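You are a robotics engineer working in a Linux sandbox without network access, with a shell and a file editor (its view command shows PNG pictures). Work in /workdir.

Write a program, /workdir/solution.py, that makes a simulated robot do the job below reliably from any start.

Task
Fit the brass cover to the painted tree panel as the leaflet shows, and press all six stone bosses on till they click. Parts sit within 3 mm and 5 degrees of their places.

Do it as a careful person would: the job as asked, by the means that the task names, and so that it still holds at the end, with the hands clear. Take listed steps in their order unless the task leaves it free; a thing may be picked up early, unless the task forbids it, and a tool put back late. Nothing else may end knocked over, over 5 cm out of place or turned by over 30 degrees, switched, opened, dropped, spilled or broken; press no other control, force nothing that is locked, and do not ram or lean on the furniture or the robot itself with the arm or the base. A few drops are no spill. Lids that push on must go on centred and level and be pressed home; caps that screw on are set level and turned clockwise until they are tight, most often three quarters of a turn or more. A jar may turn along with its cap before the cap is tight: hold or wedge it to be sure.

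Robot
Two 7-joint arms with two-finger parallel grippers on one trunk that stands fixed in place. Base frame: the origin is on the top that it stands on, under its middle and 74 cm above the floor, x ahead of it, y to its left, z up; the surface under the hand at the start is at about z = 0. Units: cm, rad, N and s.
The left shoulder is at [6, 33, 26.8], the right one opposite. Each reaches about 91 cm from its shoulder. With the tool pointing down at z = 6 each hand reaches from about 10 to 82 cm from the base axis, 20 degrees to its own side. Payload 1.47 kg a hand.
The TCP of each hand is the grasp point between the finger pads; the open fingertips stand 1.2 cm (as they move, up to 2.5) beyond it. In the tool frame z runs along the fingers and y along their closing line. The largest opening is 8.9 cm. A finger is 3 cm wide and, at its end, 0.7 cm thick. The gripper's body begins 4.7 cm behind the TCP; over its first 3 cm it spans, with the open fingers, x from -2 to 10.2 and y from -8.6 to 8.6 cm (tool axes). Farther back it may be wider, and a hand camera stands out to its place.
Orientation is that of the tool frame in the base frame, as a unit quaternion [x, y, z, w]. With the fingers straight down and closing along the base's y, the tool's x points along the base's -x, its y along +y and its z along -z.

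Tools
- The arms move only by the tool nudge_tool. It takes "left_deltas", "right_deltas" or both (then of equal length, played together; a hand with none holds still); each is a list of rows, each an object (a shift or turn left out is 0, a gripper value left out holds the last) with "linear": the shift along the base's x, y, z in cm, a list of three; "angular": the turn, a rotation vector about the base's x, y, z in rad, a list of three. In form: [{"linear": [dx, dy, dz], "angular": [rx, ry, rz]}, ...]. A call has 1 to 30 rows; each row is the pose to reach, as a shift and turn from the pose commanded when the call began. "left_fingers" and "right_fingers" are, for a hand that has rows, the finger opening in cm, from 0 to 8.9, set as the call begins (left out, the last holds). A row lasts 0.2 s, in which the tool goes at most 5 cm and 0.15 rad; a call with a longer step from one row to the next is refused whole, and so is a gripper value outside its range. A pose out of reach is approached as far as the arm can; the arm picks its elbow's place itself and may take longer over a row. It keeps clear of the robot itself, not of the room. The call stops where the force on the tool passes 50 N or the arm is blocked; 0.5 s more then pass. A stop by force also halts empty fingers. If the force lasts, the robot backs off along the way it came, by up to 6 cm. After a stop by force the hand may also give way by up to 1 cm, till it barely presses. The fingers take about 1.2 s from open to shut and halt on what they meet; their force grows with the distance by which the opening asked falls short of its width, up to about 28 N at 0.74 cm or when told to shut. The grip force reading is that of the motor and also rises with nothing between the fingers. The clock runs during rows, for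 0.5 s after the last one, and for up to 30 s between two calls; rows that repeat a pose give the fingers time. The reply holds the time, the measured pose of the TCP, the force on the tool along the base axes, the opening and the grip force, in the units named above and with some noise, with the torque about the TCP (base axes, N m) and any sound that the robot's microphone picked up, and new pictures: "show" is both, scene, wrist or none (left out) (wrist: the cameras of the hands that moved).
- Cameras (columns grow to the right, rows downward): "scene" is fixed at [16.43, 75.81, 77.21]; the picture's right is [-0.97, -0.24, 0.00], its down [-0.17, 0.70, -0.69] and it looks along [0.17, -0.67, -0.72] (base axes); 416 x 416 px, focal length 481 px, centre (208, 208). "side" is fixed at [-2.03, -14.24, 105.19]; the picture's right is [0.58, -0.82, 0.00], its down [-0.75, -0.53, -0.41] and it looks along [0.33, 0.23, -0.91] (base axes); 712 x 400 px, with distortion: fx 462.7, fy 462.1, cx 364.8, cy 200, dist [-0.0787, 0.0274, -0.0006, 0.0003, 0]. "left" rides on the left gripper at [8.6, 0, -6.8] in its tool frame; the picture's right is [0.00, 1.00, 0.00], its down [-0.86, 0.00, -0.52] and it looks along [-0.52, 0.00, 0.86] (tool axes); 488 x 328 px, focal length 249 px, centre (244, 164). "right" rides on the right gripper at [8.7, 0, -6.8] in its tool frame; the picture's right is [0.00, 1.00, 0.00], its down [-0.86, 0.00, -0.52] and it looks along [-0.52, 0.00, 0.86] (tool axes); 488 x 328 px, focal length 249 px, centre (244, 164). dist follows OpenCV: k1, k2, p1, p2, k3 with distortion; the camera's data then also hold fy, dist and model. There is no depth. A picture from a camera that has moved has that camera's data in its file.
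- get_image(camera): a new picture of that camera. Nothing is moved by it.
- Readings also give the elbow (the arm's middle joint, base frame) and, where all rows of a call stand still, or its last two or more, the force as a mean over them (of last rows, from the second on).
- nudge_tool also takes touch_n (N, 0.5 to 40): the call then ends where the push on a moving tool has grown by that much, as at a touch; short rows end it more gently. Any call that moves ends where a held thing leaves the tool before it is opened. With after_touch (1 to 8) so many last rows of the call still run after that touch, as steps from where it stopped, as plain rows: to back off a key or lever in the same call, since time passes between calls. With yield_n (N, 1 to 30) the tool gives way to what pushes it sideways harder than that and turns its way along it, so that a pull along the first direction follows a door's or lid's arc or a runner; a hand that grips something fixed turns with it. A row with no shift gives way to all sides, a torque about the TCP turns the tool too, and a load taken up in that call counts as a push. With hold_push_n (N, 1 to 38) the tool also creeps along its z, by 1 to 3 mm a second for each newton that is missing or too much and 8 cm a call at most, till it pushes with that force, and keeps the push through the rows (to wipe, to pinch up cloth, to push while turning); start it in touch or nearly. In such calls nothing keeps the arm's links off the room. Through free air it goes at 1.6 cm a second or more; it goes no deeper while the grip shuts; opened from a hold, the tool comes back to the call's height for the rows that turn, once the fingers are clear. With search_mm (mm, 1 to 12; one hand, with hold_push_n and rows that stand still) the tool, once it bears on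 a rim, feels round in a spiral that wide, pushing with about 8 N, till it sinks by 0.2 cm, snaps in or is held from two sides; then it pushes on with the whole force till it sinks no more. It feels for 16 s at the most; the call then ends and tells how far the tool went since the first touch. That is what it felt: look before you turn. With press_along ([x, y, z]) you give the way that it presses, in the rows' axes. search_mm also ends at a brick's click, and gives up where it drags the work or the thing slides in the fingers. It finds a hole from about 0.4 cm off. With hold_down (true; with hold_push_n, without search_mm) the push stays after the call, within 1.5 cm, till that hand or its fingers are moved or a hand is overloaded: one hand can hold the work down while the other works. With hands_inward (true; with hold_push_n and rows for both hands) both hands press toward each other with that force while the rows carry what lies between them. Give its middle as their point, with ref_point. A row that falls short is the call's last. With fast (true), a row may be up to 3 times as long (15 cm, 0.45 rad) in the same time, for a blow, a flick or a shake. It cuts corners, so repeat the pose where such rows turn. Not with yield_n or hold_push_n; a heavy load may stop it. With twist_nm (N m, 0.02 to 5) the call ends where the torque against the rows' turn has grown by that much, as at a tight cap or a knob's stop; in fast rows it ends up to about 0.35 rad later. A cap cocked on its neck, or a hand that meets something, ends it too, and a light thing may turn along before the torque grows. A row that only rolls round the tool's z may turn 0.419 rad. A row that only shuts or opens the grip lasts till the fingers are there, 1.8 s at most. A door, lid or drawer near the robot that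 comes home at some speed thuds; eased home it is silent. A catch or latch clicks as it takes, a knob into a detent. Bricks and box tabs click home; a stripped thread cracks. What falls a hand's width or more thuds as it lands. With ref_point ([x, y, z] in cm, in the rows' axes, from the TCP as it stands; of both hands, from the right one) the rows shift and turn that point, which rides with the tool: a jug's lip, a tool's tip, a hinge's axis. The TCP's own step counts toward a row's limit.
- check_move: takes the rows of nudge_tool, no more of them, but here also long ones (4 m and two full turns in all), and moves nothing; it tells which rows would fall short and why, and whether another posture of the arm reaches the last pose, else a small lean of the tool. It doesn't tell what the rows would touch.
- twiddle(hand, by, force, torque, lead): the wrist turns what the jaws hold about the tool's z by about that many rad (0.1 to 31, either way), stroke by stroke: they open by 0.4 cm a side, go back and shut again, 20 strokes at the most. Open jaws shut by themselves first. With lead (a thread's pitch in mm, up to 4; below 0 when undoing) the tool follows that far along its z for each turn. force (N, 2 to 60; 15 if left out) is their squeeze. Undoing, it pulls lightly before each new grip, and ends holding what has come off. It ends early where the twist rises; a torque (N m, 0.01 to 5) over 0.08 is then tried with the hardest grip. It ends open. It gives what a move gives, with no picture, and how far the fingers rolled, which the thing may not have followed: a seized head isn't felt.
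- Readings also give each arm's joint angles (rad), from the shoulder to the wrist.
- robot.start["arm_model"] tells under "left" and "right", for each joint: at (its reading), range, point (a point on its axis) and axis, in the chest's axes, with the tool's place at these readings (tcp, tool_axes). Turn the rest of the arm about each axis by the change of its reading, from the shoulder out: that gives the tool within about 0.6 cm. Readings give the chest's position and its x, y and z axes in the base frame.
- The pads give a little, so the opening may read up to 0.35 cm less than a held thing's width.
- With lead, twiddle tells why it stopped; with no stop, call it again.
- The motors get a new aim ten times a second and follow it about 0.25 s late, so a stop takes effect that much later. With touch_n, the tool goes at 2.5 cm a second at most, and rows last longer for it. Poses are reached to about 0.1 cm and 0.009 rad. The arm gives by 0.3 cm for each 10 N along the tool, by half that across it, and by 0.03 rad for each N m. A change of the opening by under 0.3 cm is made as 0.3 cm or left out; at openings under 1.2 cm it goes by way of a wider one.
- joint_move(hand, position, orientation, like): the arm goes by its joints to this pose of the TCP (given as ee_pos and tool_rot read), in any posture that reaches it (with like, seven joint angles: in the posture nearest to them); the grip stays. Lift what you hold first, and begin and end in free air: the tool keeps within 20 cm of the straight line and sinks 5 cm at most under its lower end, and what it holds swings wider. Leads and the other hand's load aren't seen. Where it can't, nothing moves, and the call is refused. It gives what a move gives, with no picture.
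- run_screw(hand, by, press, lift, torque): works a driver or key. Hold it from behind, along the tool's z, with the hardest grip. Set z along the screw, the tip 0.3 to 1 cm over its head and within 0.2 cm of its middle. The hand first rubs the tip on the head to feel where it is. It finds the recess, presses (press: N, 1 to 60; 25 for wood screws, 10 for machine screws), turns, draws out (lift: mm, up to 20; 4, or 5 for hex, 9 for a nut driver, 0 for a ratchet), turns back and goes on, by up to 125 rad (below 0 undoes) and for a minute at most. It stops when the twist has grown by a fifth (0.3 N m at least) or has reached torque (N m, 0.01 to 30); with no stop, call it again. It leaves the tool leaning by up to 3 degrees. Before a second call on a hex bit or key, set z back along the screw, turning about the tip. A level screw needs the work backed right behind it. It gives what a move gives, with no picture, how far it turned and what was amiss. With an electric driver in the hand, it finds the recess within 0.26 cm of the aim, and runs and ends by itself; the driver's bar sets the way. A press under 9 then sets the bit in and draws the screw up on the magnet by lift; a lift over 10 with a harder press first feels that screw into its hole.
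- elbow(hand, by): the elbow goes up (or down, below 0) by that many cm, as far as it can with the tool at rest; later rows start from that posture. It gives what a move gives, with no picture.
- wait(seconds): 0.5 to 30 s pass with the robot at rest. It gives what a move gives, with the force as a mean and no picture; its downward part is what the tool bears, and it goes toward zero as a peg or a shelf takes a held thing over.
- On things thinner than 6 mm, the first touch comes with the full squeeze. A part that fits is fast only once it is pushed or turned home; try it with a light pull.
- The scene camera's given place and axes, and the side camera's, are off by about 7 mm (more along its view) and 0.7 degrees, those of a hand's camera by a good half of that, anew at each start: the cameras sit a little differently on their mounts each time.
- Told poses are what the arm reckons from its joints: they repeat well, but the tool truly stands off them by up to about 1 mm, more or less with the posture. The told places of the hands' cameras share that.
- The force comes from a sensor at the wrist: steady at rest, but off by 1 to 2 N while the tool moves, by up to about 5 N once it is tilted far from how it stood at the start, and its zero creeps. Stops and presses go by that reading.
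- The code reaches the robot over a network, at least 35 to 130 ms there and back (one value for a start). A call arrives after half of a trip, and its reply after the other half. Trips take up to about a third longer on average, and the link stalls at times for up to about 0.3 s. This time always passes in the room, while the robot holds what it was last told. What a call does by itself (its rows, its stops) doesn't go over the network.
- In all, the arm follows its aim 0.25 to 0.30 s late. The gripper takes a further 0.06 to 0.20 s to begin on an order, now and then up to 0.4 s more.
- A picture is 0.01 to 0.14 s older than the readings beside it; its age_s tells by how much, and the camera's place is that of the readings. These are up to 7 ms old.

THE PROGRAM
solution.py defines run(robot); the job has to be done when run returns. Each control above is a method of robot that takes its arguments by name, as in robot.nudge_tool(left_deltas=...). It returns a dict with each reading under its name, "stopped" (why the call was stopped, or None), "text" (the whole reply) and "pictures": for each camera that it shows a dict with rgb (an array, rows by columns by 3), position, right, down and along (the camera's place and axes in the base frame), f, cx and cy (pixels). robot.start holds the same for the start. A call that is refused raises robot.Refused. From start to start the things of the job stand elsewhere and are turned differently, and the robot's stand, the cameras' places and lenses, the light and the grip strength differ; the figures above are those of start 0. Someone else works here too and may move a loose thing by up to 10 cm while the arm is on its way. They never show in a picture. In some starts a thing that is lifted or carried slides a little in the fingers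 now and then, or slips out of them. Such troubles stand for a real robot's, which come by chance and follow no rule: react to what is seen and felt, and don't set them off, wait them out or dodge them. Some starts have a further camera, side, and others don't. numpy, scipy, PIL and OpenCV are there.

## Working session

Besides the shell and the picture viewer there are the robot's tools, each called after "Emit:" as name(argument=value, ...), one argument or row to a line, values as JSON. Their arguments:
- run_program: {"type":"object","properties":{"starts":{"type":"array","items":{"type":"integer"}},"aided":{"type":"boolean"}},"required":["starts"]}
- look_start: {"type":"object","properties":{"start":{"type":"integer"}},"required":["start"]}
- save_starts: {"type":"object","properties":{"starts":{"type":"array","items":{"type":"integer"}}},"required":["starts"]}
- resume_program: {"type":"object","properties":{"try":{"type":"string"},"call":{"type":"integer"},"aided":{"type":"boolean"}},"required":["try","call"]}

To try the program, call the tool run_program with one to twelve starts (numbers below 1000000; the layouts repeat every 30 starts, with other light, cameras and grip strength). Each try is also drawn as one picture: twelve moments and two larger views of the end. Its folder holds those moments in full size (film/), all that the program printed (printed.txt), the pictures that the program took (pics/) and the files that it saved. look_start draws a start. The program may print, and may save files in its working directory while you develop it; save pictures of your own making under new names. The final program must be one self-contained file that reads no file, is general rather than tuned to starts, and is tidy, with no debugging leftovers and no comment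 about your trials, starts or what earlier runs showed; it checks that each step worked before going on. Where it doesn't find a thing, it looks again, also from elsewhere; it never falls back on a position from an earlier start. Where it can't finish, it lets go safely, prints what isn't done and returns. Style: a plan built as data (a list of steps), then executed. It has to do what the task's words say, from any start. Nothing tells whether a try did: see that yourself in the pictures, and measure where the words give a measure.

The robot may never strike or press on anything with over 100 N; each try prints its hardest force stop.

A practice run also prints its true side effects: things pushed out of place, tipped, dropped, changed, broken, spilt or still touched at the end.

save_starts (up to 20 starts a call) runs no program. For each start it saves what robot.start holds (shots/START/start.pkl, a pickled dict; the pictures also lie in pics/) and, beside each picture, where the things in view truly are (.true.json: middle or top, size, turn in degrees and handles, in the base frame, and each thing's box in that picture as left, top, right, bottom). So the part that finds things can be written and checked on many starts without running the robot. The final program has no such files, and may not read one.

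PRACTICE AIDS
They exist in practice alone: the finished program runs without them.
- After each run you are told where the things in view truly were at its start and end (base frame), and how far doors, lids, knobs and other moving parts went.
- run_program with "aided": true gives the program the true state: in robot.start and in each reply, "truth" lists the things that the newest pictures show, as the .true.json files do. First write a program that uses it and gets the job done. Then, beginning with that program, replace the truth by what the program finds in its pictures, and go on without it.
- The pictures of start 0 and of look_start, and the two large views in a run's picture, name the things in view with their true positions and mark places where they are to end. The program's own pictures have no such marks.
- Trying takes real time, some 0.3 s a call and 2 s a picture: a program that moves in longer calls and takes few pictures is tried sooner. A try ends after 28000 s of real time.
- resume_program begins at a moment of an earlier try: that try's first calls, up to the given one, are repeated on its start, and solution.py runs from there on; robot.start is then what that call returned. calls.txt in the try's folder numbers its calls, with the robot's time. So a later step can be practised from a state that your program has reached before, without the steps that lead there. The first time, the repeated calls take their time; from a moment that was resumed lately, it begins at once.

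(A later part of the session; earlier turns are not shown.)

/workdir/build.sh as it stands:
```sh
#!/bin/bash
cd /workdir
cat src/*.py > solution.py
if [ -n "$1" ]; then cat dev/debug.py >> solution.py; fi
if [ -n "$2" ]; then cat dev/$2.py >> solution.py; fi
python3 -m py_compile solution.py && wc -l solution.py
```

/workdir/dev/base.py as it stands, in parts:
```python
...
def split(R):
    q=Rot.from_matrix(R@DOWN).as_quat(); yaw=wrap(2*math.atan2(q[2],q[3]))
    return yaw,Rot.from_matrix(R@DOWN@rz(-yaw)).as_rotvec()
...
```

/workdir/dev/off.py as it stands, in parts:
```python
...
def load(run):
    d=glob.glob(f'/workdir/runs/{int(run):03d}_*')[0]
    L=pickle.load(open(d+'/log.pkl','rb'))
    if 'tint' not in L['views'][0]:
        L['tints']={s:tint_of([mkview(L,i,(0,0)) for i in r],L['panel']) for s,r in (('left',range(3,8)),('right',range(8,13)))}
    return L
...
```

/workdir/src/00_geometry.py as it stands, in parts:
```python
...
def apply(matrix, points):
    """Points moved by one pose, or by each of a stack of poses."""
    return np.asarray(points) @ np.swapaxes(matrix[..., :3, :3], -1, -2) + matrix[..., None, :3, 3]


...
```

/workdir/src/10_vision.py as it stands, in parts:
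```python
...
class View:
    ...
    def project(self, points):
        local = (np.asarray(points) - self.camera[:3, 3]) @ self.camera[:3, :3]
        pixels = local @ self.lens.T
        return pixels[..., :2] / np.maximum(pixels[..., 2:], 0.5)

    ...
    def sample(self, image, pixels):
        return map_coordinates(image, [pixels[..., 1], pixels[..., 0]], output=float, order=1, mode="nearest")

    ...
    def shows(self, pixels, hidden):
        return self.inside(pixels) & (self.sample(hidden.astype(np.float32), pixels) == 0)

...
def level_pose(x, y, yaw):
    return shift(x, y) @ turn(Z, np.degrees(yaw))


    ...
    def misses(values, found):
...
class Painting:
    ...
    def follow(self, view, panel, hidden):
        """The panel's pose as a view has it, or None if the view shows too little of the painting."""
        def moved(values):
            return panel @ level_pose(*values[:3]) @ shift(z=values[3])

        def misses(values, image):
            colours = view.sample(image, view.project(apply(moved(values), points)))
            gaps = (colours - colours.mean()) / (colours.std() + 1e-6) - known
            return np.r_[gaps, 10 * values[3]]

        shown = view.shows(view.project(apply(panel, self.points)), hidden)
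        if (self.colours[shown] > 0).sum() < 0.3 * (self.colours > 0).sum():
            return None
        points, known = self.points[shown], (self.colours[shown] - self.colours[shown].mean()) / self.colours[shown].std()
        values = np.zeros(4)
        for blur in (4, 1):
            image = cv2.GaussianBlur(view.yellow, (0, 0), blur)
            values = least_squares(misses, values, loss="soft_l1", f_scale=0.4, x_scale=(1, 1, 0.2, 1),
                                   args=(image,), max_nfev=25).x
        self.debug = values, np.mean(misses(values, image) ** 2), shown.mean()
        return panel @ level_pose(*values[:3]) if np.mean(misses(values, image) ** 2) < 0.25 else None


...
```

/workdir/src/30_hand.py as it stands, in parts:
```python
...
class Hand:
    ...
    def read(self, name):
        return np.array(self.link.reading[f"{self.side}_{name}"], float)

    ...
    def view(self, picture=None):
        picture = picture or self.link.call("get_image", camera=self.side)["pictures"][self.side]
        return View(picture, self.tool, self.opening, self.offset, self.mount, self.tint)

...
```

```bash
cd /workdir && cat dev/debug.py dev/off.py dev/fitsheet.py tr.py; cat /tmp/a.py
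```

```text
# ======== DEV ONLY ========
import pickle as _pk, time as _tm, traceback as _tb
np.set_printoptions(suppress=True, linewidth=200, precision=2)
_LOG = {'views': [], 'fits': []}
_T0 = _tm.time()
def _say(*a):
    print(*a, flush=True)
def _desc(T):
    return '%s yaw %.1f tilt %.1f' % (np.round(T[:3, 3], 2), np.degrees(np.arctan2(T[1, 0], T[0, 0])), tilt_of(T))
_oview = Hand.view
def _view(self, picture=None):
    truth = None
    if picture is None:
        r = self.link.call("get_image", camera=self.side); picture = r["pictures"][self.side]; truth = r.get('truth')
    v = _oview(self, picture)
    v.index = len(_LOG['views'])
    _LOG['views'].append(dict(side=self.side, jpg=cv2.imencode('.png', picture['rgb'])[1], pic={k: x for k, x in picture.items() if k != 'rgb'}, tool=self.tool, opening=self.opening, offset=self.offset, mount=self.mount, tint=self.tint, truth=truth, time=self.link.reading['time']))
    return v
Hand.view = _view
_ocall = Link.call
_N = [0]
def _call(self, control, **k):
    _N[0] += 1
    r = _ocall(self, control, **k)
    if control != 'get_image' and 'time' in r:
        side = k.get('hand') or ('left' if 'left_deltas' in k else 'right' if 'right_deltas' in k else _call.side)
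        _call.side = side
        opts = {a: (round(b, 2) if isinstance(b, float) else b) for a, b in k.items() if a not in ('left_deltas', 'right_deltas', 'position', 'orientation', 'like', 'hand')}
        extra = [l for l in r['text'].split('\n') if not l.startswith(('left', 'right', 'time', 'chest', 'head pan'))]
        _say('   .%d t%.0f %s %s %s -> %s F%s w%.2f %s' % (_N[0], r['time'], control[:5], side[0], opts or '', r[side + '_ee_pos'], r[side + '_wrist_force'], r[side + '_gripper_width'], ' | '.join(e[:70] for e in extra)))
    return r
_call.side = 'left'
Link.call = _call
_ocal = calibrate
def calibrate(views, panel):
    m, p, e = _ocal(views, panel)
    _say('CAL mount', np.round(m[:3, 3], 3), np.round(np.degrees(Rotation.from_matrix(m[:3, :3]).as_rotvec()), 2), 'panel', np.round(p[:2, 3], 3), '%.2f' % np.degrees(np.arctan2(p[1, 0], p[0, 0])), 'misfit %.3f' % e)
    return m, p, e
_oroom = Room.__init__
def _room(self, panel, leaflet):
    _oroom(self, panel, leaflet); _LOG['panel'] = panel; _LOG['leaflet'] = leaflet
    _say('ROOM panel', _desc(panel), 'leaflet', _desc(leaflet))
Room.__init__ = _room
_DEPTH = [0]
_ofit = Evidence.fit
def _fit(self, kind, guess, *a, **k):
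    p = _ofit(self, kind, guess, *a, **k)
    if not _DEPTH[0]:
        _LOG['fits'].append(dict(how='fit', kind=kind.name, guess=guess, views=[v.index for v in self.views], pose=p.pose, misfit=p.misfit, ignored=[np.packbits(m) for m in self.ignored]))
        _say(' FIT#%d' % (len(_LOG['fits']) - 1), kind.name, [v.index for v in self.views], _desc(p.pose), 'moved', np.round((inverse(guess) @ p.pose)[:3, 3], 2), np.round(np.degrees(rotation_between(np.eye(4), inverse(guess) @ p.pose)), 1), 'misfit %.3f gain %.2f' % (p.misfit, p.gain / kind.area / len(self.views)))
    return p
Evidence.fit = _fit
_orec = Worker.recognise
def _rec(self, rough, views):
    _DEPTH[0] += 1; t = _tm.time()
    p = _orec(self, rough, views)
    _DEPTH[0] -= 1
    _LOG['fits'].append(dict(how='rec', kind=p.kind.name, guess=rough.pose, views=[v.index for v in views], pose=p.pose, misfit=p.misfit))
    _say(' REC#%d' % (len(_LOG['fits']) - 1), p.kind.name, [v.index for v in views], _desc(p.pose), 'misfit %.3f gain %.2f' % (p.misfit, p.gain / p.kind.area / len(views)), str(getattr(p, 'debug', '')).replace('np.float64', ''), '%.1fs' % (_tm.time() - t))
    return p
Worker.recognise = _rec
_opick = Worker.pick
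def _pick(self, g):
    _say('PICK', g.hand.side, g.part.kind.name, 'tool', _desc(g.tool), 'held', _desc(g.held.pose), 'open %.1f cost %.1f' % (g.opening, g.cost))
    return _opick(self, g)
Worker.pick = _pick
_oset = Setback.__init__
def _set(self, *a):
    _oset(self, *a); _say('SETBACK', *a)
Setback.__init__ = _set
_ofollow = Painting.follow
def _follow(self, view, panel, hidden):
    self.debug = None
    r = _ofollow(self, view, panel, hidden)
    _say(' PANEL v%d' % view.index, None if r is None else _desc(r), self.debug and (np.round(self.debug[0] * (1, 1, 57.3, 1), 2), '%.2f %.2f' % self.debug[1:]))
    return r
Painting.follow = _follow
_ocarry = Worker.carry_out
def _carry(self, step):
    _say('STEP', step.name, 't%.0f' % self.link.reading['time'])
    return _ocarry(self, step)
Worker.carry_out = _carry
_ojudge = Evidence.judge
def _judge(self, kind, matrix, patches=None):
    p = _ojudge(self, kind, matrix, patches)
    if patches is None:
        _LOG['fits'].append(dict(how='judge', kind=kind.name, guess=matrix, views=[v.index for v in self.views], pose=p.pose, misfit=p.misfit, ignored=[np.packbits(m) for m in self.ignored]))
        _say(' JUDGE#%d' % (len(_LOG['fits']) - 1), kind.name, [v.index for v in self.views], 'misfit %.3f gain %.2f' % (p.misfit, p.gain / kind.area / len(self.views)))
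    return p
Evidence.judge = _judge
_ofree = free_place
def free_place(hand, held, width, near):
    T, c = _ofree(hand, held, width, near)
    _say(' FREE', None if T is None else (_desc(T), _desc(T @ held.pose)), '%.1f' % c)
    return T, c
def _wrap(body):
    def wrapped(robot):
        try:
            body(robot)
        except Exception:
            _say(_tb.format_exc())
        _pk.dump(_LOG, open('log.pkl', 'wb'))
        _say('real %.0f s, cpu %.0f s' % (_tm.time() - _T0, _tm.process_time()))
        _say(' ' * 2500)
    return wrapped
if 'run' in globals():
    run = _wrap(run)
"""offline helpers: exec(open('dev/off.py').read())"""
import glob, pickle, sys, json, time
src=''.join(open(f).read() for f in sorted(glob.glob('/workdir/src/*.py')))
open('/tmp/clean_src.py','w').write(src)
exec(compile(src,'/tmp/clean_src.py','exec'))
np.set_printoptions(suppress=True, linewidth=200, precision=2)
KINDS_BY={k.name:k for k in (LONG_STRIP,SHORT_STRIP,ARCH,RED_BOSS,GREEN_BOSS)}
def load(run):
    d=glob.glob(f'/workdir/runs/{int(run):03d}_*')[0]
    L=pickle.load(open(d+'/log.pkl','rb'))
    if 'tint' not in L['views'][0]:
        L['tints']={s:tint_of([mkview(L,i,(0,0)) for i in r],L['panel']) for s,r in (('left',range(3,8)),('right',range(8,13)))}
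    return L
def mkview(L,i,tint=None):
    e=L['views'][i]
    pic=dict(e['pic']); pic['rgb']=cv2.imdecode(e['jpg'],1)
    v=View(pic,e['tool'],e['opening'],e['offset'],e['mount'],tint if tint is not None else e.get('tint',L.get('tints',{}).get(e['side'],(0,0)))); v.raw=pic['rgb']; v.index=i; v.side=e['side']
    return v
def desc(T): return '%s yaw %.1f tilt %.1f' % (np.round(T[:3, 3], 2), np.degrees(np.arctan2(T[1, 0], T[0, 0])), tilt_of(T))
def crop(v,parts,size=300,img=None,margin=1.0,outline=True):
    pts=np.vstack([v.project(apply(p.pose,p.kind.vertices)) for p in parts])
    sc=v.lens[0,0]/distance(v.camera,parts[0].pose)
    c=(pts.min(0)+pts.max(0))/2; h=(pts.max(0)-pts.min(0)).max()/2+margin*sc
    k=size/(2*h)
    M=np.array([[k,0,size/2-k*c[0]],[0,k,size/2-k*c[1]]])
    im=v.raw if img is None else np.dstack([np.clip(img*255,0,255)]*3).astype(np.uint8) if img.ndim==2 else img
    out=cv2.warpAffine(im,M,(size,size),flags=cv2.INTER_CUBIC)
    if outline:
      for p,col in zip(parts,[(0,255,255),(255,0,255),(255,255,255)]*3):
        m=np.zeros((size,size),np.uint8)
        for s in p.solids(): fill(m,v.project(s)@M[:,:2].T+M[:,2])
        cs,_=cv2.findContours(m,cv2.RETR_LIST,cv2.CHAIN_APPROX_NONE); cv2.drawContours(out,cs,-1,col,1)
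        if p.kind.stone is not None:
            m=np.zeros((size,size),np.uint8); fill(m,v.project(apply(p.pose,p.kind.stone))@M[:,:2].T+M[:,2])
            cs,_=cv2.findContours(m,cv2.RETR_LIST,cv2.CHAIN_APPROX_NONE); cv2.drawContours(out,cs,-1,col,1)
    return out
def sheet(tiles,cols,name='/workdir/v.png'):
    h,w=tiles[0].shape[:2]
    tiles=list(tiles)+[np.zeros((h,w,3),np.uint8)]*(-len(tiles)%cols)
    im=np.vstack([np.hstack(tiles[i:i+cols]) for i in range(0,len(tiles),cols)])
    cv2.imwrite(name,im[...,::-1])
def label(im,t):
    im=np.ascontiguousarray(im); cv2.putText(im,t,(3,12),cv2.FONT_HERSHEY_SIMPLEX,0.4,(255,255,255),1); return im
exec(open('/workdir/dev/off.py').read())
# usage: fitsheet.py run k1 k2 ...   (SIZE env)
import os
L=load(sys.argv[1]); size=int(os.environ.get('SIZE',200))
room=Room(L['panel'],L['leaflet'])
tiles=[]
for k in map(int,sys.argv[2:]):
    f=L['fits'][k]; p=Part(KINDS_BY[f['kind']],f['pose'])
    vs=[mkview(L,i) for i in f['views']]
    ign=[np.unpackbits(m).reshape(v.shape)>0 for m,v in zip(f['ignored'],vs)] if 'ignored' in f else room.evidence(vs,f['guess'][:3,3]).ignored
    n=0
    for v,m in zip(vs,ign):
        if not v.inside(v.project(p.pose[None,:3,3]))[0] and len(vs)>3: continue
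        n+=1
        if n>int(os.environ.get('MAXV',3)): break
        im=np.dstack([v.part*255,v.part*255*(1-v.bore),np.maximum(v.part*255*(1-np.maximum(*v.stone.values())),0)]).astype(np.uint8); im[m]=im[m]//2+np.array([0,0,100],np.uint8)
        tiles+=[label(crop(v,[p],size,outline=False),'%d v%d'%(k,v.index)),crop(v,[p],size,im)]
sheet(tiles,int(os.environ.get('COLS',1200//size)))
import json,glob,sys
def truth(s):
    d={}
    out=[]
    for f in sorted(glob.glob(f'shots/{s}/pics/*.true.json')):
        for t in json.load(open(f))['things']:
            k=(t['name'],tuple(t['centre']))
            if k not in d: d[k]=t; out.append(t)
    return out
if __name__=='__main__':
  for s in sys.argv[1:]:
    print('==',s)
    for t in truth(s): print('  ',t['name'],t['centre'],t['size'],t['yaw'],t['tilt'],t['foot_top_z'], {k:v for k,v in t.items() if k not in('name','centre','size','yaw','tilt','foot_top_z','box')})
exec(open('/workdir/dev/off.py').read())
L=load(8); P=L['panel']; room=Room(P,L['leaflet'])
cal={'left':[mkview(L,i) for i in range(3,8)],'right':[mkview(L,i) for i in range(8,13)]}
res={s:calibrate(c,P) for s,c in cal.items()}
P=res['left'][1]; off={'left':np.eye(4),'right':P@inverse(res['right'][1])}
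room=Room(P,L['leaflet'])
pt=Painting(cal['left'],P,[room.clutter(v) for v in cal['left']])
for i in [16,17,20,25,26,27,28,33,34,35,36,41,42,43,44,49,50,51,52,58,59,60,61,67,68,69,70,76,77,79,85,86,87,88,94,95,96,97,103,104,105,106]:
    v=mkview(L,i); v.camera=off[v.side]@v.told@res[v.side][0]
    t=time.time(); pt.debug=None
    r=pt.follow(v,P,room.clutter(v)|(cv2.dilate(cv2.erode(v.part,disc(3)),disc(7))>0.5))
    print(i,v.side[0],'cam',np.round(v.camera[:3,3]-P[:3,3],0),r is not None,pt.debug and (np.round(pt.debug[0]*(1,1,57.3,1),2),'%.2f %.2f'%pt.debug[1:]),'%.1fs'%(time.time()-t))
```

```bash
cd /workdir && python3 /tmp/a.py; sed -i 's/^exec(open(.\/workdir\/dev\/off.py.).read())/&\nimport os\nBLUE_TOP=float(os.environ.get("B",3.5)); PANEL_CORNERS[:,2]=BLUE_TOP/' /tmp/a.py; B=3.6 python3 /tmp/a.py
```

```text
16 r cam [ 1. -4. 34.] True (array([ 0.01,  0.01,  0.01, -0.05]), '0.01 0.49') 0.1s
17 l cam [22.  4. 35.] True (array([0.16, 0.01, 0.01, 0.23]), '0.03 0.80') 0.1s
20 l cam [-4. -2. 35.] True (array([ 0.02, -0.02, -0.03, -0.  ]), '0.01 0.47') 0.1s
25 l cam [-11.  -7.  18.] True (array([ 0.12,  0.08, -0.04, -0.11]), '0.01 0.58') 0.1s
26 l cam [-11.  -7.  16.] True (array([ 0.09,  0.07, -0.09, -0.13]), '0.02 0.52') 0.1s
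27 l cam [-11.  -7.  14.] True (array([ 0.12,  0.17,  0.28, -0.12]), '0.02 0.44') 0.1s
28 l cam [-11.  -7.  21.] True (array([ 0.04,  0.1 ,  0.33, -0.08]), '0.01 0.67') 0.1s
33 r cam [-11.   7.  18.] True (array([ 0.17, -0.04,  0.39, -0.2 ]), '0.02 0.60') 0.1s
34 r cam [-11.   7.  16.] True (array([ 0.14, -0.05,  0.44, -0.18]), '0.03 0.55') 0.1s
35 r cam [-11.   7.  13.] True (array([ 0.19, -0.06,  0.57, -0.21]), '0.05 0.46') 0.1s
36 r cam [-11.   7.  21.] True (array([ 0.15, -0.02,  0.39, -0.2 ]), '0.01 0.68') 0.1s
41 r cam [ 9.  9. 18.] True (array([-0.16, -0.08,  0.31, -0.26]), '0.04 0.73') 0.1s
42 r cam [ 9.  9. 16.] True (array([-0.15, -0.1 ,  0.31, -0.23]), '0.05 0.67') 0.2s
43 r cam [ 9.  9. 14.] True (array([-0.15, -0.08,  0.24, -0.16]), '0.06 0.54') 0.1s
44 r cam [ 9.  9. 21.] True (array([-0.11, -0.05,  0.15, -0.26]), '0.04 0.77') 0.1s
49 r cam [-9. 11. 18.] True (array([ 0.2 , -0.09,  0.27, -0.28]), '0.04 0.68') 0.1s
50 r cam [-9. 11. 16.] True (array([ 0.21, -0.08,  0.29, -0.22]), '0.04 0.59') 0.1s
51 r cam [-9. 10. 13.] True (array([ 0.12, -0.18,  0.61, -0.16]), '0.05 0.39') 0.1s
52 r cam [-10.  10.  21.] True (array([ 0.1 , -0.21,  0.79, -0.3 ]), '0.04 0.73') 0.1s
58 l cam [15.  0. 18.] True (array([-0.19, -0.06,  0.86, -0.08]), '0.02 0.72') 0.1s
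59 l cam [16.  0. 16.] True (array([-0.19, -0.07,  0.86, -0.1 ]), '0.02 0.67') 0.1s
60 l cam [15.  0. 15.] True (array([-0.2 , -0.08,  0.92, -0.09]), '0.03 0.58') 0.1s
61 l cam [15.  0. 22.] True (array([-0.15, -0.05,  0.85, -0.11]), '0.02 0.75') 0.1s
67 l cam [ 16. -13.  18.] False None 0.0s
68 l cam [ 15. -13.  17.] False None 0.0s
69 l cam [ 15. -13.  15.] False None 0.0s
70 l cam [ 15. -13.  22.] True (array([-0.05, -0.07,  0.69,  0.06]), '0.02 0.39') 0.1s
76 l cam [-4. -1. 18.] True (array([ 0.02, -0.02,  0.63, -0.15]), '0.06 0.35') 0.1s
77 l cam [-4. -1. 17.] True (array([ 0.02, -0.  ,  0.53, -0.16]), '0.07 0.33') 0.1s
79 l cam [-5. -1. 22.] True (array([ 0.  ,  0.05,  0.31, -0.13]), '0.04 0.38') 0.1s
85 l cam [ -4. -15.  18.] True (array([-0.01,  0.14,  0.34, -0.08]), '0.05 0.71') 0.1s
86 l cam [ -4. -15.  16.] True (array([-0.01,  0.15,  0.39, -0.07]), '0.05 0.56') 0.1s
87 l cam [ -5. -15.  15.] True (array([-0.13,  0.2 ,  0.06, -0.04]), '0.05 0.43') 0.1s
88 l cam [ -5. -15.  23.] True (array([-0.17,  0.12,  0.01, -0.01]), '0.04 0.83') 0.1s
94 l cam [ 5. -9. 18.] False None 0.0s
95 l cam [ 5. -9. 17.] False None 0.0s
96 l cam [ 5. -9. 14.] True (array([-0.11, -0.02, -0.08,  0.05]), '0.07 0.42') 0.1s
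97 l cam [ 5. -9. 22.] True (array([-0.16,  0.05,  0.07, -0.04]), '0.02 0.60') 0.1s
103 l cam [10. -1. 18.] True (array([-0.16,  0.02, -0.19, -0.05]), '0.06 0.48') 0.1s
104 l cam [10. -1. 17.] True (array([-0.15,  0.02, -0.36, -0.02]), '0.09 0.46') 0.1s
105 l cam [ 9. -1. 15.] True (array([-0.16,  0.03, -0.5 ,  0.05]), '0.13 0.45') 0.1s
106 l cam [ 9. -1. 22.] True (array([-0.16,  0.06,  0.13,  0.03]), '0.04 0.57') 0.1s
16 r cam [ 1. -4. 34.] True (array([ 0.03,  0.04, -0.01, -0.09]), '0.01 0.50') 0.1s
17 l cam [22.  4. 35.] True (array([ 0.09, -0.01,  0.01,  0.18]), '0.03 0.80') 0.1s
20 l cam [-4. -2. 35.] True (array([ 0.06, -0.01, -0.02, -0.03]), '0.01 0.47') 0.1s
25 l cam [-11.  -7.  18.] True (array([ 0.19,  0.11, -0.06, -0.08]), '0.01 0.57') 0.1s
26 l cam [-11.  -7.  17.] True (array([ 0.17,  0.11, -0.08, -0.09]), '0.02 0.51') 0.1s
27 l cam [-11.  -7.  14.] True (array([ 0.2 ,  0.21,  0.27, -0.07]), '0.03 0.44') 0.1s
28 l cam [-11.  -7.  21.] True (array([ 0.12,  0.14,  0.32, -0.06]), '0.01 0.66') 0.1s
33 r cam [-11.   7.  18.] True (array([ 0.24, -0.07,  0.44, -0.16]), '0.02 0.59') 0.1s
34 r cam [-11.   7.  16.] True (array([ 0.23, -0.09,  0.47, -0.16]), '0.03 0.55') 0.1s
35 r cam [-11.   7.  14.] True (array([ 0.26, -0.1 ,  0.58, -0.16]), '0.05 0.45') 0.1s
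36 r cam [-11.   7.  21.] True (array([ 0.22, -0.04,  0.42, -0.18]), '0.01 0.67') 0.1s
41 r cam [ 9.  9. 18.] True (array([-0.17, -0.11,  0.33, -0.22]), '0.04 0.73') 0.1s
42 r cam [ 9.  9. 16.] True (array([-0.16, -0.13,  0.35, -0.18]), '0.05 0.67') 0.2s
43 r cam [ 9.  9. 14.] True (array([-0.15, -0.11,  0.23, -0.1 ]), '0.06 0.54') 0.1s
44 r cam [ 9.  9. 21.] True (array([-0.13, -0.09,  0.2 , -0.24]), '0.04 0.77') 0.1s
49 r cam [-9. 11. 18.] True (array([ 0.26, -0.12,  0.28, -0.23]), '0.04 0.68') 0.1s
50 r cam [-9. 11. 16.] True (array([ 0.27, -0.11,  0.29, -0.17]), '0.04 0.58') 0.1s
51 r cam [-9. 10. 14.] True (array([ 0.18, -0.23,  0.65, -0.11]), '0.06 0.39') 0.1s
52 r cam [-10.  10.  21.] True (array([ 0.17, -0.26,  0.81, -0.29]), '0.04 0.73') 0.1s
58 l cam [15.  0. 18.] True (array([-0.24, -0.06,  0.86, -0.05]), '0.02 0.72') 0.1s
59 l cam [16.  0. 17.] True (array([-0.23, -0.07,  0.86, -0.06]), '0.02 0.67') 0.1s
60 l cam [15.  0. 15.] True (array([-0.24, -0.08,  0.91, -0.04]), '0.03 0.59') 0.1s
61 l cam [15.  0. 23.] True (array([-0.2 , -0.05,  0.85, -0.1 ]), '0.02 0.75') 0.1s
67 l cam [ 16. -13.  19.] False None 0.0s
68 l cam [ 15. -13.  17.] False None 0.0s
69 l cam [ 15. -13.  15.] False None 0.0s
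70 l cam [ 15. -13.  23.] True (array([-0.09, -0.01,  0.7 ,  0.08]), '0.02 0.39') 0.1s
76 l cam [-4. -1. 19.] True (array([ 0.07, -0.  ,  0.72, -0.14]), '0.06 0.35') 0.1s
77 l cam [-4. -1. 17.] True (array([ 0.07,  0.  ,  0.58, -0.13]), '0.07 0.33') 0.1s
79 l cam [-5. -1. 23.] True (array([ 0.05,  0.06,  0.37, -0.13]), '0.04 0.38') 0.1s
85 l cam [ -4. -15.  18.] True (array([ 0.03,  0.22,  0.34, -0.04]), '0.05 0.71') 0.1s
86 l cam [ -4. -15.  17.] True (array([ 0.04,  0.22,  0.4 , -0.04]), '0.05 0.55') 0.1s
87 l cam [ -5. -15.  15.] True (array([-0.08,  0.28,  0.02, -0.  ]), '0.05 0.42') 0.1s
88 l cam [ -5. -15.  23.] True (array([-0.13,  0.19,  0.03, -0.  ]), '0.04 0.83') 0.1s
94 l cam [ 5. -9. 19.] False None 0.0s
95 l cam [ 5. -9. 17.] False None 0.0s
96 l cam [ 5. -9. 14.] True (array([-0.09, -0.01, -0.19,  0.12]), '0.08 0.42') 0.1s
97 l cam [ 5. -9. 22.] True (array([-0.16,  0.09,  0.01, -0.01]), '0.02 0.60') 0.1s
103 l cam [10. -1. 19.] True (array([-0.17,  0.03, -0.2 ,  0.01]), '0.06 0.47') 0.1s
104 l cam [10. -1. 17.] True (array([-0.16,  0.03, -0.39,  0.03]), '0.09 0.46') 0.1s
105 l cam [ 9. -1. 15.] True (array([-0.14,  0.04, -0.55,  0.13]), '0.13 0.45') 0.1s
106 l cam [ 9. -1. 23.] True (array([-0.16,  0.07,  0.14,  0.06]), '0.04 0.57') 0.1s
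```

```bash
cd /workdir && python3 - <<'E'
import re
p='src/10_vision.py'
s=open(p).read()
old=s[s.index("        def moved(values):\n            return panel @ level_pose"):s.index("        shown = view.shows(view.project(apply(panel, self.points)), hidden)")]
new='''        def misses(values, image):
            swollen = points * (1 + values[3], 1 + values[3], 1)
            colours = view.sample(image, view.project(apply(panel @ level_pose(*values[:3]), swollen)))
            return np.r_[(colours - colours.mean()) / (colours.std() + 1e-6) - known, 100 * values[3]]

'''
s=s.replace(old,new).replace("x_scale=(1, 1, 0.2, 1)","x_scale=(1, 1, 0.2, 0.2)")
open(p,'w').write(s)
E
python3 /tmp/a.py; python3 - <<'E'
import pickle,glob
for f in sorted(glob.glob('/workdir/shots/*/start.pkl')):
    s=pickle.load(open(f,'rb'))
    print(f.split('/')[-2],[(k,round(v['f']),v['rgb'].shape[:2],'dist' in v) for k,v in s['pictures'].items()])
E
```

```text
16 r cam [ 1. -4. 34.] True (array([ 0.01,  0.01,  0.01, -0.  ]), '0.01 0.49') 0.1s
17 l cam [22.  4. 35.] True (array([ 0.01, -0.03,  0.01,  0.01]), '0.03 0.80') 0.1s
20 l cam [-4. -2. 35.] True (array([ 0.02, -0.02, -0.03, -0.  ]), '0.01 0.47') 0.1s
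25 l cam [-11.  -7.  18.] True (array([ 0.03,  0.02, -0.04, -0.01]), '0.01 0.58') 0.1s
26 l cam [-11.  -7.  16.] True (array([-0.02,  0.01, -0.09, -0.01]), '0.02 0.52') 0.1s
27 l cam [-11.  -7.  14.] True (array([-0.  ,  0.09,  0.28, -0.01]), '0.02 0.44') 0.1s
28 l cam [-11.  -7.  21.] True (array([-0.01,  0.07,  0.33, -0.  ]), '0.01 0.67') 0.1s
33 r cam [-11.   7.  18.] True (array([ 0.02,  0.05,  0.39, -0.01]), '0.02 0.60') 0.1s
34 r cam [-11.   7.  16.] True (array([-0.02,  0.05,  0.44, -0.01]), '0.03 0.55') 0.1s
35 r cam [-11.   7.  13.] True (array([-0.04,  0.08,  0.57, -0.02]), '0.05 0.46') 0.1s
36 r cam [-11.   7.  21.] True (array([ 0.02,  0.06,  0.39, -0.01]), '0.01 0.68') 0.1s
41 r cam [ 9.  9. 18.] True (array([ 0.  ,  0.08,  0.3 , -0.02]), '0.04 0.73') 0.2s
42 r cam [ 9.  9. 16.] True (array([ 0.01,  0.06,  0.3 , -0.02]), '0.05 0.67') 0.2s
43 r cam [ 9.  9. 14.] True (array([-0.  ,  0.06,  0.24, -0.02]), '0.06 0.54') 0.1s
44 r cam [ 9.  9. 21.] True (array([ 0.02,  0.07,  0.16, -0.01]), '0.04 0.77') 0.1s
49 r cam [-9. 11. 18.] True (array([ 0.03,  0.12,  0.27, -0.02]), '0.04 0.68') 0.1s
50 r cam [-9. 11. 16.] True (array([ 0.05,  0.11,  0.29, -0.02]), '0.04 0.59') 0.1s
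51 r cam [-9. 10. 13.] True (array([-0.04, -0.01,  0.61, -0.02]), '0.05 0.39') 0.1s
52 r cam [-10.  10.  21.] True (array([-0.07, -0.03,  0.79, -0.02]), '0.04 0.73') 0.1s
58 l cam [15.  0. 18.] True (array([-0.11, -0.06,  0.86, -0.01]), '0.02 0.72') 0.1s
59 l cam [16.  0. 16.] True (array([-0.06, -0.06,  0.86, -0.01]), '0.02 0.67') 0.1s
60 l cam [15.  0. 15.] True (array([-0.07, -0.08,  0.92, -0.01]), '0.03 0.58') 0.1s
61 l cam [15.  0. 22.] True (array([-0.06, -0.05,  0.85, -0.01]), '0.02 0.75') 0.1s
67 l cam [ 16. -13.  18.] False None 0.0s
68 l cam [ 15. -13.  17.] False None 0.0s
69 l cam [ 15. -13.  15.] False None 0.0s
70 l cam [ 15. -13.  22.] True (array([-0.1 , -0.02,  0.7 ,  0.  ]), '0.02 0.39') 0.1s
76 l cam [-4. -1. 18.] True (array([-0.02, -0.03,  0.64, -0.01]), '0.06 0.35') 0.1s
77 l cam [-4. -1. 17.] True (array([-0.03, -0.02,  0.53, -0.01]), '0.07 0.33') 0.1s
79 l cam [-5. -1. 22.] True (array([-0.03,  0.04,  0.32, -0.01]), '0.04 0.38') 0.1s
85 l cam [ -4. -15.  18.] True (array([-0.04,  0.07,  0.34, -0.01]), '0.05 0.71') 0.1s
86 l cam [ -4. -15.  16.] True (array([-0.03,  0.06,  0.39, -0.01]), '0.05 0.56') 0.1s
87 l cam [ -5. -15.  15.] True (array([-0.15,  0.14,  0.06, -0.  ]), '0.05 0.43') 0.1s
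88 l cam [ -5. -15.  23.] True (array([-0.17,  0.11,  0.02, -0.  ]), '0.04 0.83') 0.1s
94 l cam [ 5. -9. 18.] False None 0.0s
95 l cam [ 5. -9. 17.] False None 0.0s
96 l cam [ 5. -9. 14.] True (array([-0.13,  0.02, -0.08,  0.  ]), '0.07 0.42') 0.1s
97 l cam [ 5. -9. 22.] True (array([-0.15,  0.03,  0.06, -0.  ]), '0.02 0.60') 0.1s
103 l cam [10. -1. 18.] True (array([-0.13,  0.01, -0.19, -0.  ]), '0.06 0.48') 0.1s
104 l cam [10. -1. 17.] True (array([-0.13,  0.02, -0.36, -0.  ]), '0.09 0.46') 0.1s
105 l cam [ 9. -1. 15.] True (array([-0.2 ,  0.04, -0.5 ,  0.  ]), '0.13 0.45') 0.1s
106 l cam [ 9. -1. 22.] True (array([-0.17,  0.06,  0.13,  0.  ]), '0.04 0.57') 0.1s
0 [('scene', 481, (416, 416), False), ('right', 249, (328, 488), False), ('left', 249, (328, 488), False), ('side', 463, (400, 712), True)]
1 [('scene', 572, (416, 416), False), ('right', 249, (328, 488), False), ('left', 249, (328, 488), False), ('side', 501, (400, 712), True)]
10 [('scene', 184, (416, 416), False), ('right', 249, (328, 488), False), ('left', 249, (328, 488), False), ('side', 460, (400, 712), True)]
11 [('scene', 478, (416, 416), False), ('right', 249, (328, 488), False), ('left', 249, (328, 488), False), ('side', 501, (400, 712), True)]
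12 [('scene', 213, (416, 416), False), ('right', 249, (328, 488), False), ('left', 249, (328, 488), False), ('side', 490, (400, 712), True)]
13 [('scene', 572, (416, 416), False), ('right', 249, (328, 488), False), ('left', 249, (328, 488), False), ('side', 501, (400, 712), True)]
14 [('scene', 172, (416, 416), False), ('right', 249, (328, 488), False), ('left', 249, (328, 488), False), ('side', 470, (400, 712), True)]
15 [('scene', 565, (416, 416), False), ('right', 249, (328, 488), False), ('left', 249, (328, 488), False), ('side', 501, (400, 712), True)]
16 [('scene', 448, (416, 416), False), ('right', 249, (328, 488), False), ('left', 249, (328, 488), False), ('side', 479, (400, 712), True)]
17 [('scene', 536, (416, 416), False), ('right', 249, (328, 488), False), ('left', 249, (328, 488), False), ('side', 466, (400, 712), True)]
18 [('scene', 454, (416, 416), False), ('right', 249, (328, 488), False), ('left', 249, (328, 488), False), ('side', 501, (400, 712), True)]
19 [('scene', 572, (416, 416), False), ('right', 249, (328, 488), False), ('left', 249, (328, 488), False), ('side', 492, (400, 712), True)]
2 [('scene', 431, (416, 416), False), ('right', 249, (328, 488), False), ('left', 249, (328, 488), False), ('side', 496, (400, 712), True)]
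20 [('scene', 572, (416, 416), False), ('right', 249, (328, 488), False), ('left', 249, (328, 488), False), ('side', 485, (400, 712), True)]
21 [('scene', 572, (416, 416), False), ('right', 249, (328, 488), False), ('left', 249, (328, 488), False), ('side', 447, (400, 712), True)]
22 [('scene', 501, (416, 416), False), ('right', 249, (328, 488), False), ('left', 249, (328, 488), False), ('side', 501, (400, 712), True)]
23 [('scene', 525, (416, 416), False), ('right', 249, (328, 488), False), ('left', 249, (328, 488), False), ('side', 501, (400, 712), True)]
24 [('scene', 407, (416, 416), False), ('right', 249, (328, 488), False), ('left', 249, (328, 488), False), ('side', 501, (400, 712), True)]
25 [('scene', 411, (416, 416), False), ('right', 249, (328, 488), False), ('left', 249, (328, 488), False), ('side', 501, (400, 712), True)]
26 [('scene', 489, (416, 416), False), ('right', 249, (328, 488), False), ('left', 249, (328, 488), False), ('side', 501, (400, 712), True)]
27 [('scene', 185, (416, 416), False), ('right', 249, (328, 488), False), ('left', 249, (328, 488), False), ('side', 489, (400, 712), True)]
28 [('scene', 572, (416, 416), False), ('right', 249, (328, 488), False), ('left', 249, (328, 488), False), ('side', 501, (400, 712), True)]
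29 [('scene', 442, (416, 416), False), ('right', 249, (328, 488), False), ('left', 249, (328, 488), False), ('side', 501, (400, 712), True)]
3 [('scene', 156, (416, 416), False), ('right', 249, (328, 488), False), ('left', 249, (328, 488), False), ('side', 501, (400, 712), True)]
4 [('scene', 473, (416, 416), False), ('right', 249, (328, 488), False), ('left', 249, (328, 488), False), ('side', 501, (400, 712), True)]
5 [('scene', 172, (416, 416), False), ('right', 249, (328, 488), False), ('left', 249, (328, 488), False), ('side', 495, (400, 712), True)]
6 [('scene', 426, (416, 416), False), ('right', 249, (328, 488), False), ('left', 249, (328, 488), False), ('side', 501, (400, 712), True)]
7 [('scene', 572, (416, 416), False), ('right', 249, (328, 488), False), ('left', 249, (328, 488), False), ('side', 437, (400, 712), True)]
8 [('scene', 563, (416, 416), False), ('right', 249, (328, 488), False), ('left', 249, (328, 488), False), ('side', 501, (400, 712), True)]
9 [('scene', 452, (416, 416), False), ('right', 249, (328, 488), False), ('left', 249, (328, 488), False), ('side', 501, (400, 712), True)]
```

```bash
cd /workdir && ./build.sh dev
```

```text
1597 solution.py
```

Emit:
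run_program(
  starts=[10,25],
)

```text
start 10: the program ran to its end; ended at 535 s after 335 calls; force stops 0; side effects: none; picture: runs/009_start10/film.png
truly, at the start (base frame, cm): long brass strip middle [24.0, 26.4, 1.8], turned 86.0 degrees; long brass strip middle [31.2, 23.1, 1.8], turned -91.0 degrees; short brass strip middle [39.1, -25.6, 1.8], turned -27.0 degrees; short brass strip middle [39.2, -43.6, 1.8], turned 104.0 degrees; brass arch middle [21.4, -33.2, 1.8], turned -70.0 degrees; red stone boss middle [43.4, 15.8, 2.2], turned -26.0 degrees; red stone boss middle [26.5, 3.6, 2.2], turned 62.0 degrees; red stone boss middle [21.8, 7.4, 2.2], turned 45.0 degrees; red stone boss middle [22.6, 13.6, 2.2], turned 101.0 degrees; green stone boss middle [41.7, 2.8, 2.2], turned 34.0 degrees; green stone boss middle [41.9, 7.2, 2.2], turned 116.0 degrees; painted tree panel middle [35.9, -10.0, 3.5], turned -90.0 degrees; brass cover leaflet middle [61.9, -10.0, 13.3], turned -90.0 degrees; brass cover work board middle [35.9, -10.0, 1.0], turned -90.0 degrees
truly, at the end (base frame, cm): long brass strip middle [35.7, -3.1, 4.2], turned 180.0 degrees; long brass strip middle [35.8, -16.9, 4.2], turned -180.0 degrees; short brass strip middle [26.9, -10.0, 4.2], turned 90.0 degrees; short brass strip middle [44.7, -10.0, 4.2], turned -90.0 degrees; brass arch middle [39.2, -10.0, 4.2], turned -90.0 degrees; red stone boss middle [44.7, -16.8, 5.8], turned -24.0 degrees; red stone boss middle [44.7, -3.0, 5.8], turned 76.0 degrees; red stone boss middle [26.9, -3.0, 5.8], turned 46.0 degrees; red stone boss middle [26.9, -16.8, 5.8], turned 90.0 degrees; green stone boss middle [37.6, -13.5, 5.8], turned 39.0 degrees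; green stone boss middle [37.6, -6.3, 5.8], turned 145.0 degrees

start 25: the program ran to its end; ended at 780 s after 524 calls; force stops 0; side effects: none; picture: runs/009_start25/film.png
truly, at the start (base frame, cm): long brass strip middle [34.6, 10.5, 1.8], turned 176.0 degrees; long brass strip middle [26.9, 17.0, 1.8], turned -4.0 degrees; short brass strip middle [43.5, -22.5, 1.8], turned 91.0 degrees; short brass strip middle [35.9, -29.5, 1.8], turned -90.0 degrees; brass arch middle [25.8, -29.0, 1.8], turned -155.0 degrees; red stone boss middle [22.0, 34.2, 2.2], turned -142.0 degrees; red stone boss middle [43.9, 1.8, 2.2], turned -83.0 degrees; red stone boss middle [43.7, 26.6, 2.2], turned 69.0 degrees; red stone boss middle [22.1, 26.8, 2.2], turned 102.0 degrees; green stone boss middle [16.7, -1.5, 2.2], turned -75.0 degrees; green stone boss middle [34.7, 33.3, 2.2], turned -178.0 degrees; painted tree panel middle [30.9, -5.0, 3.5], turned -90.0 degrees; brass cover leaflet middle [56.9, -5.0, 13.3], turned -90.0 degrees; brass cover work board middle [30.9, -5.0, 1.0], turned -90.0 degrees
truly, at the end (base frame, cm): long brass strip middle [30.9, 2.0, 4.2], turned 0.0 degrees; long brass strip middle [31.0, -11.9, 4.2], turned -180.0 degrees; short brass strip middle [22.0, -5.0, 4.2], turned 90.0 degrees; short brass strip middle [39.9, -5.0, 4.2], turned -90.0 degrees; brass arch middle [34.4, -4.9, 4.2], turned -90.0 degrees; red stone boss middle [22.0, 1.9, 5.8], turned -154.0 degrees; red stone boss middle [39.8, 2.0, 5.9], turned 54.0 degrees; red stone boss middle [22.0, -11.9, 5.8], turned -97.0 degrees; red stone boss middle [39.8, -11.8, 5.8], turned 73.0 degrees; green stone boss middle [32.7, -8.5, 5.9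], turned -145.0 degrees; green stone boss middle [32.7, -1.3, 5.9], turned 132.0 degrees
```

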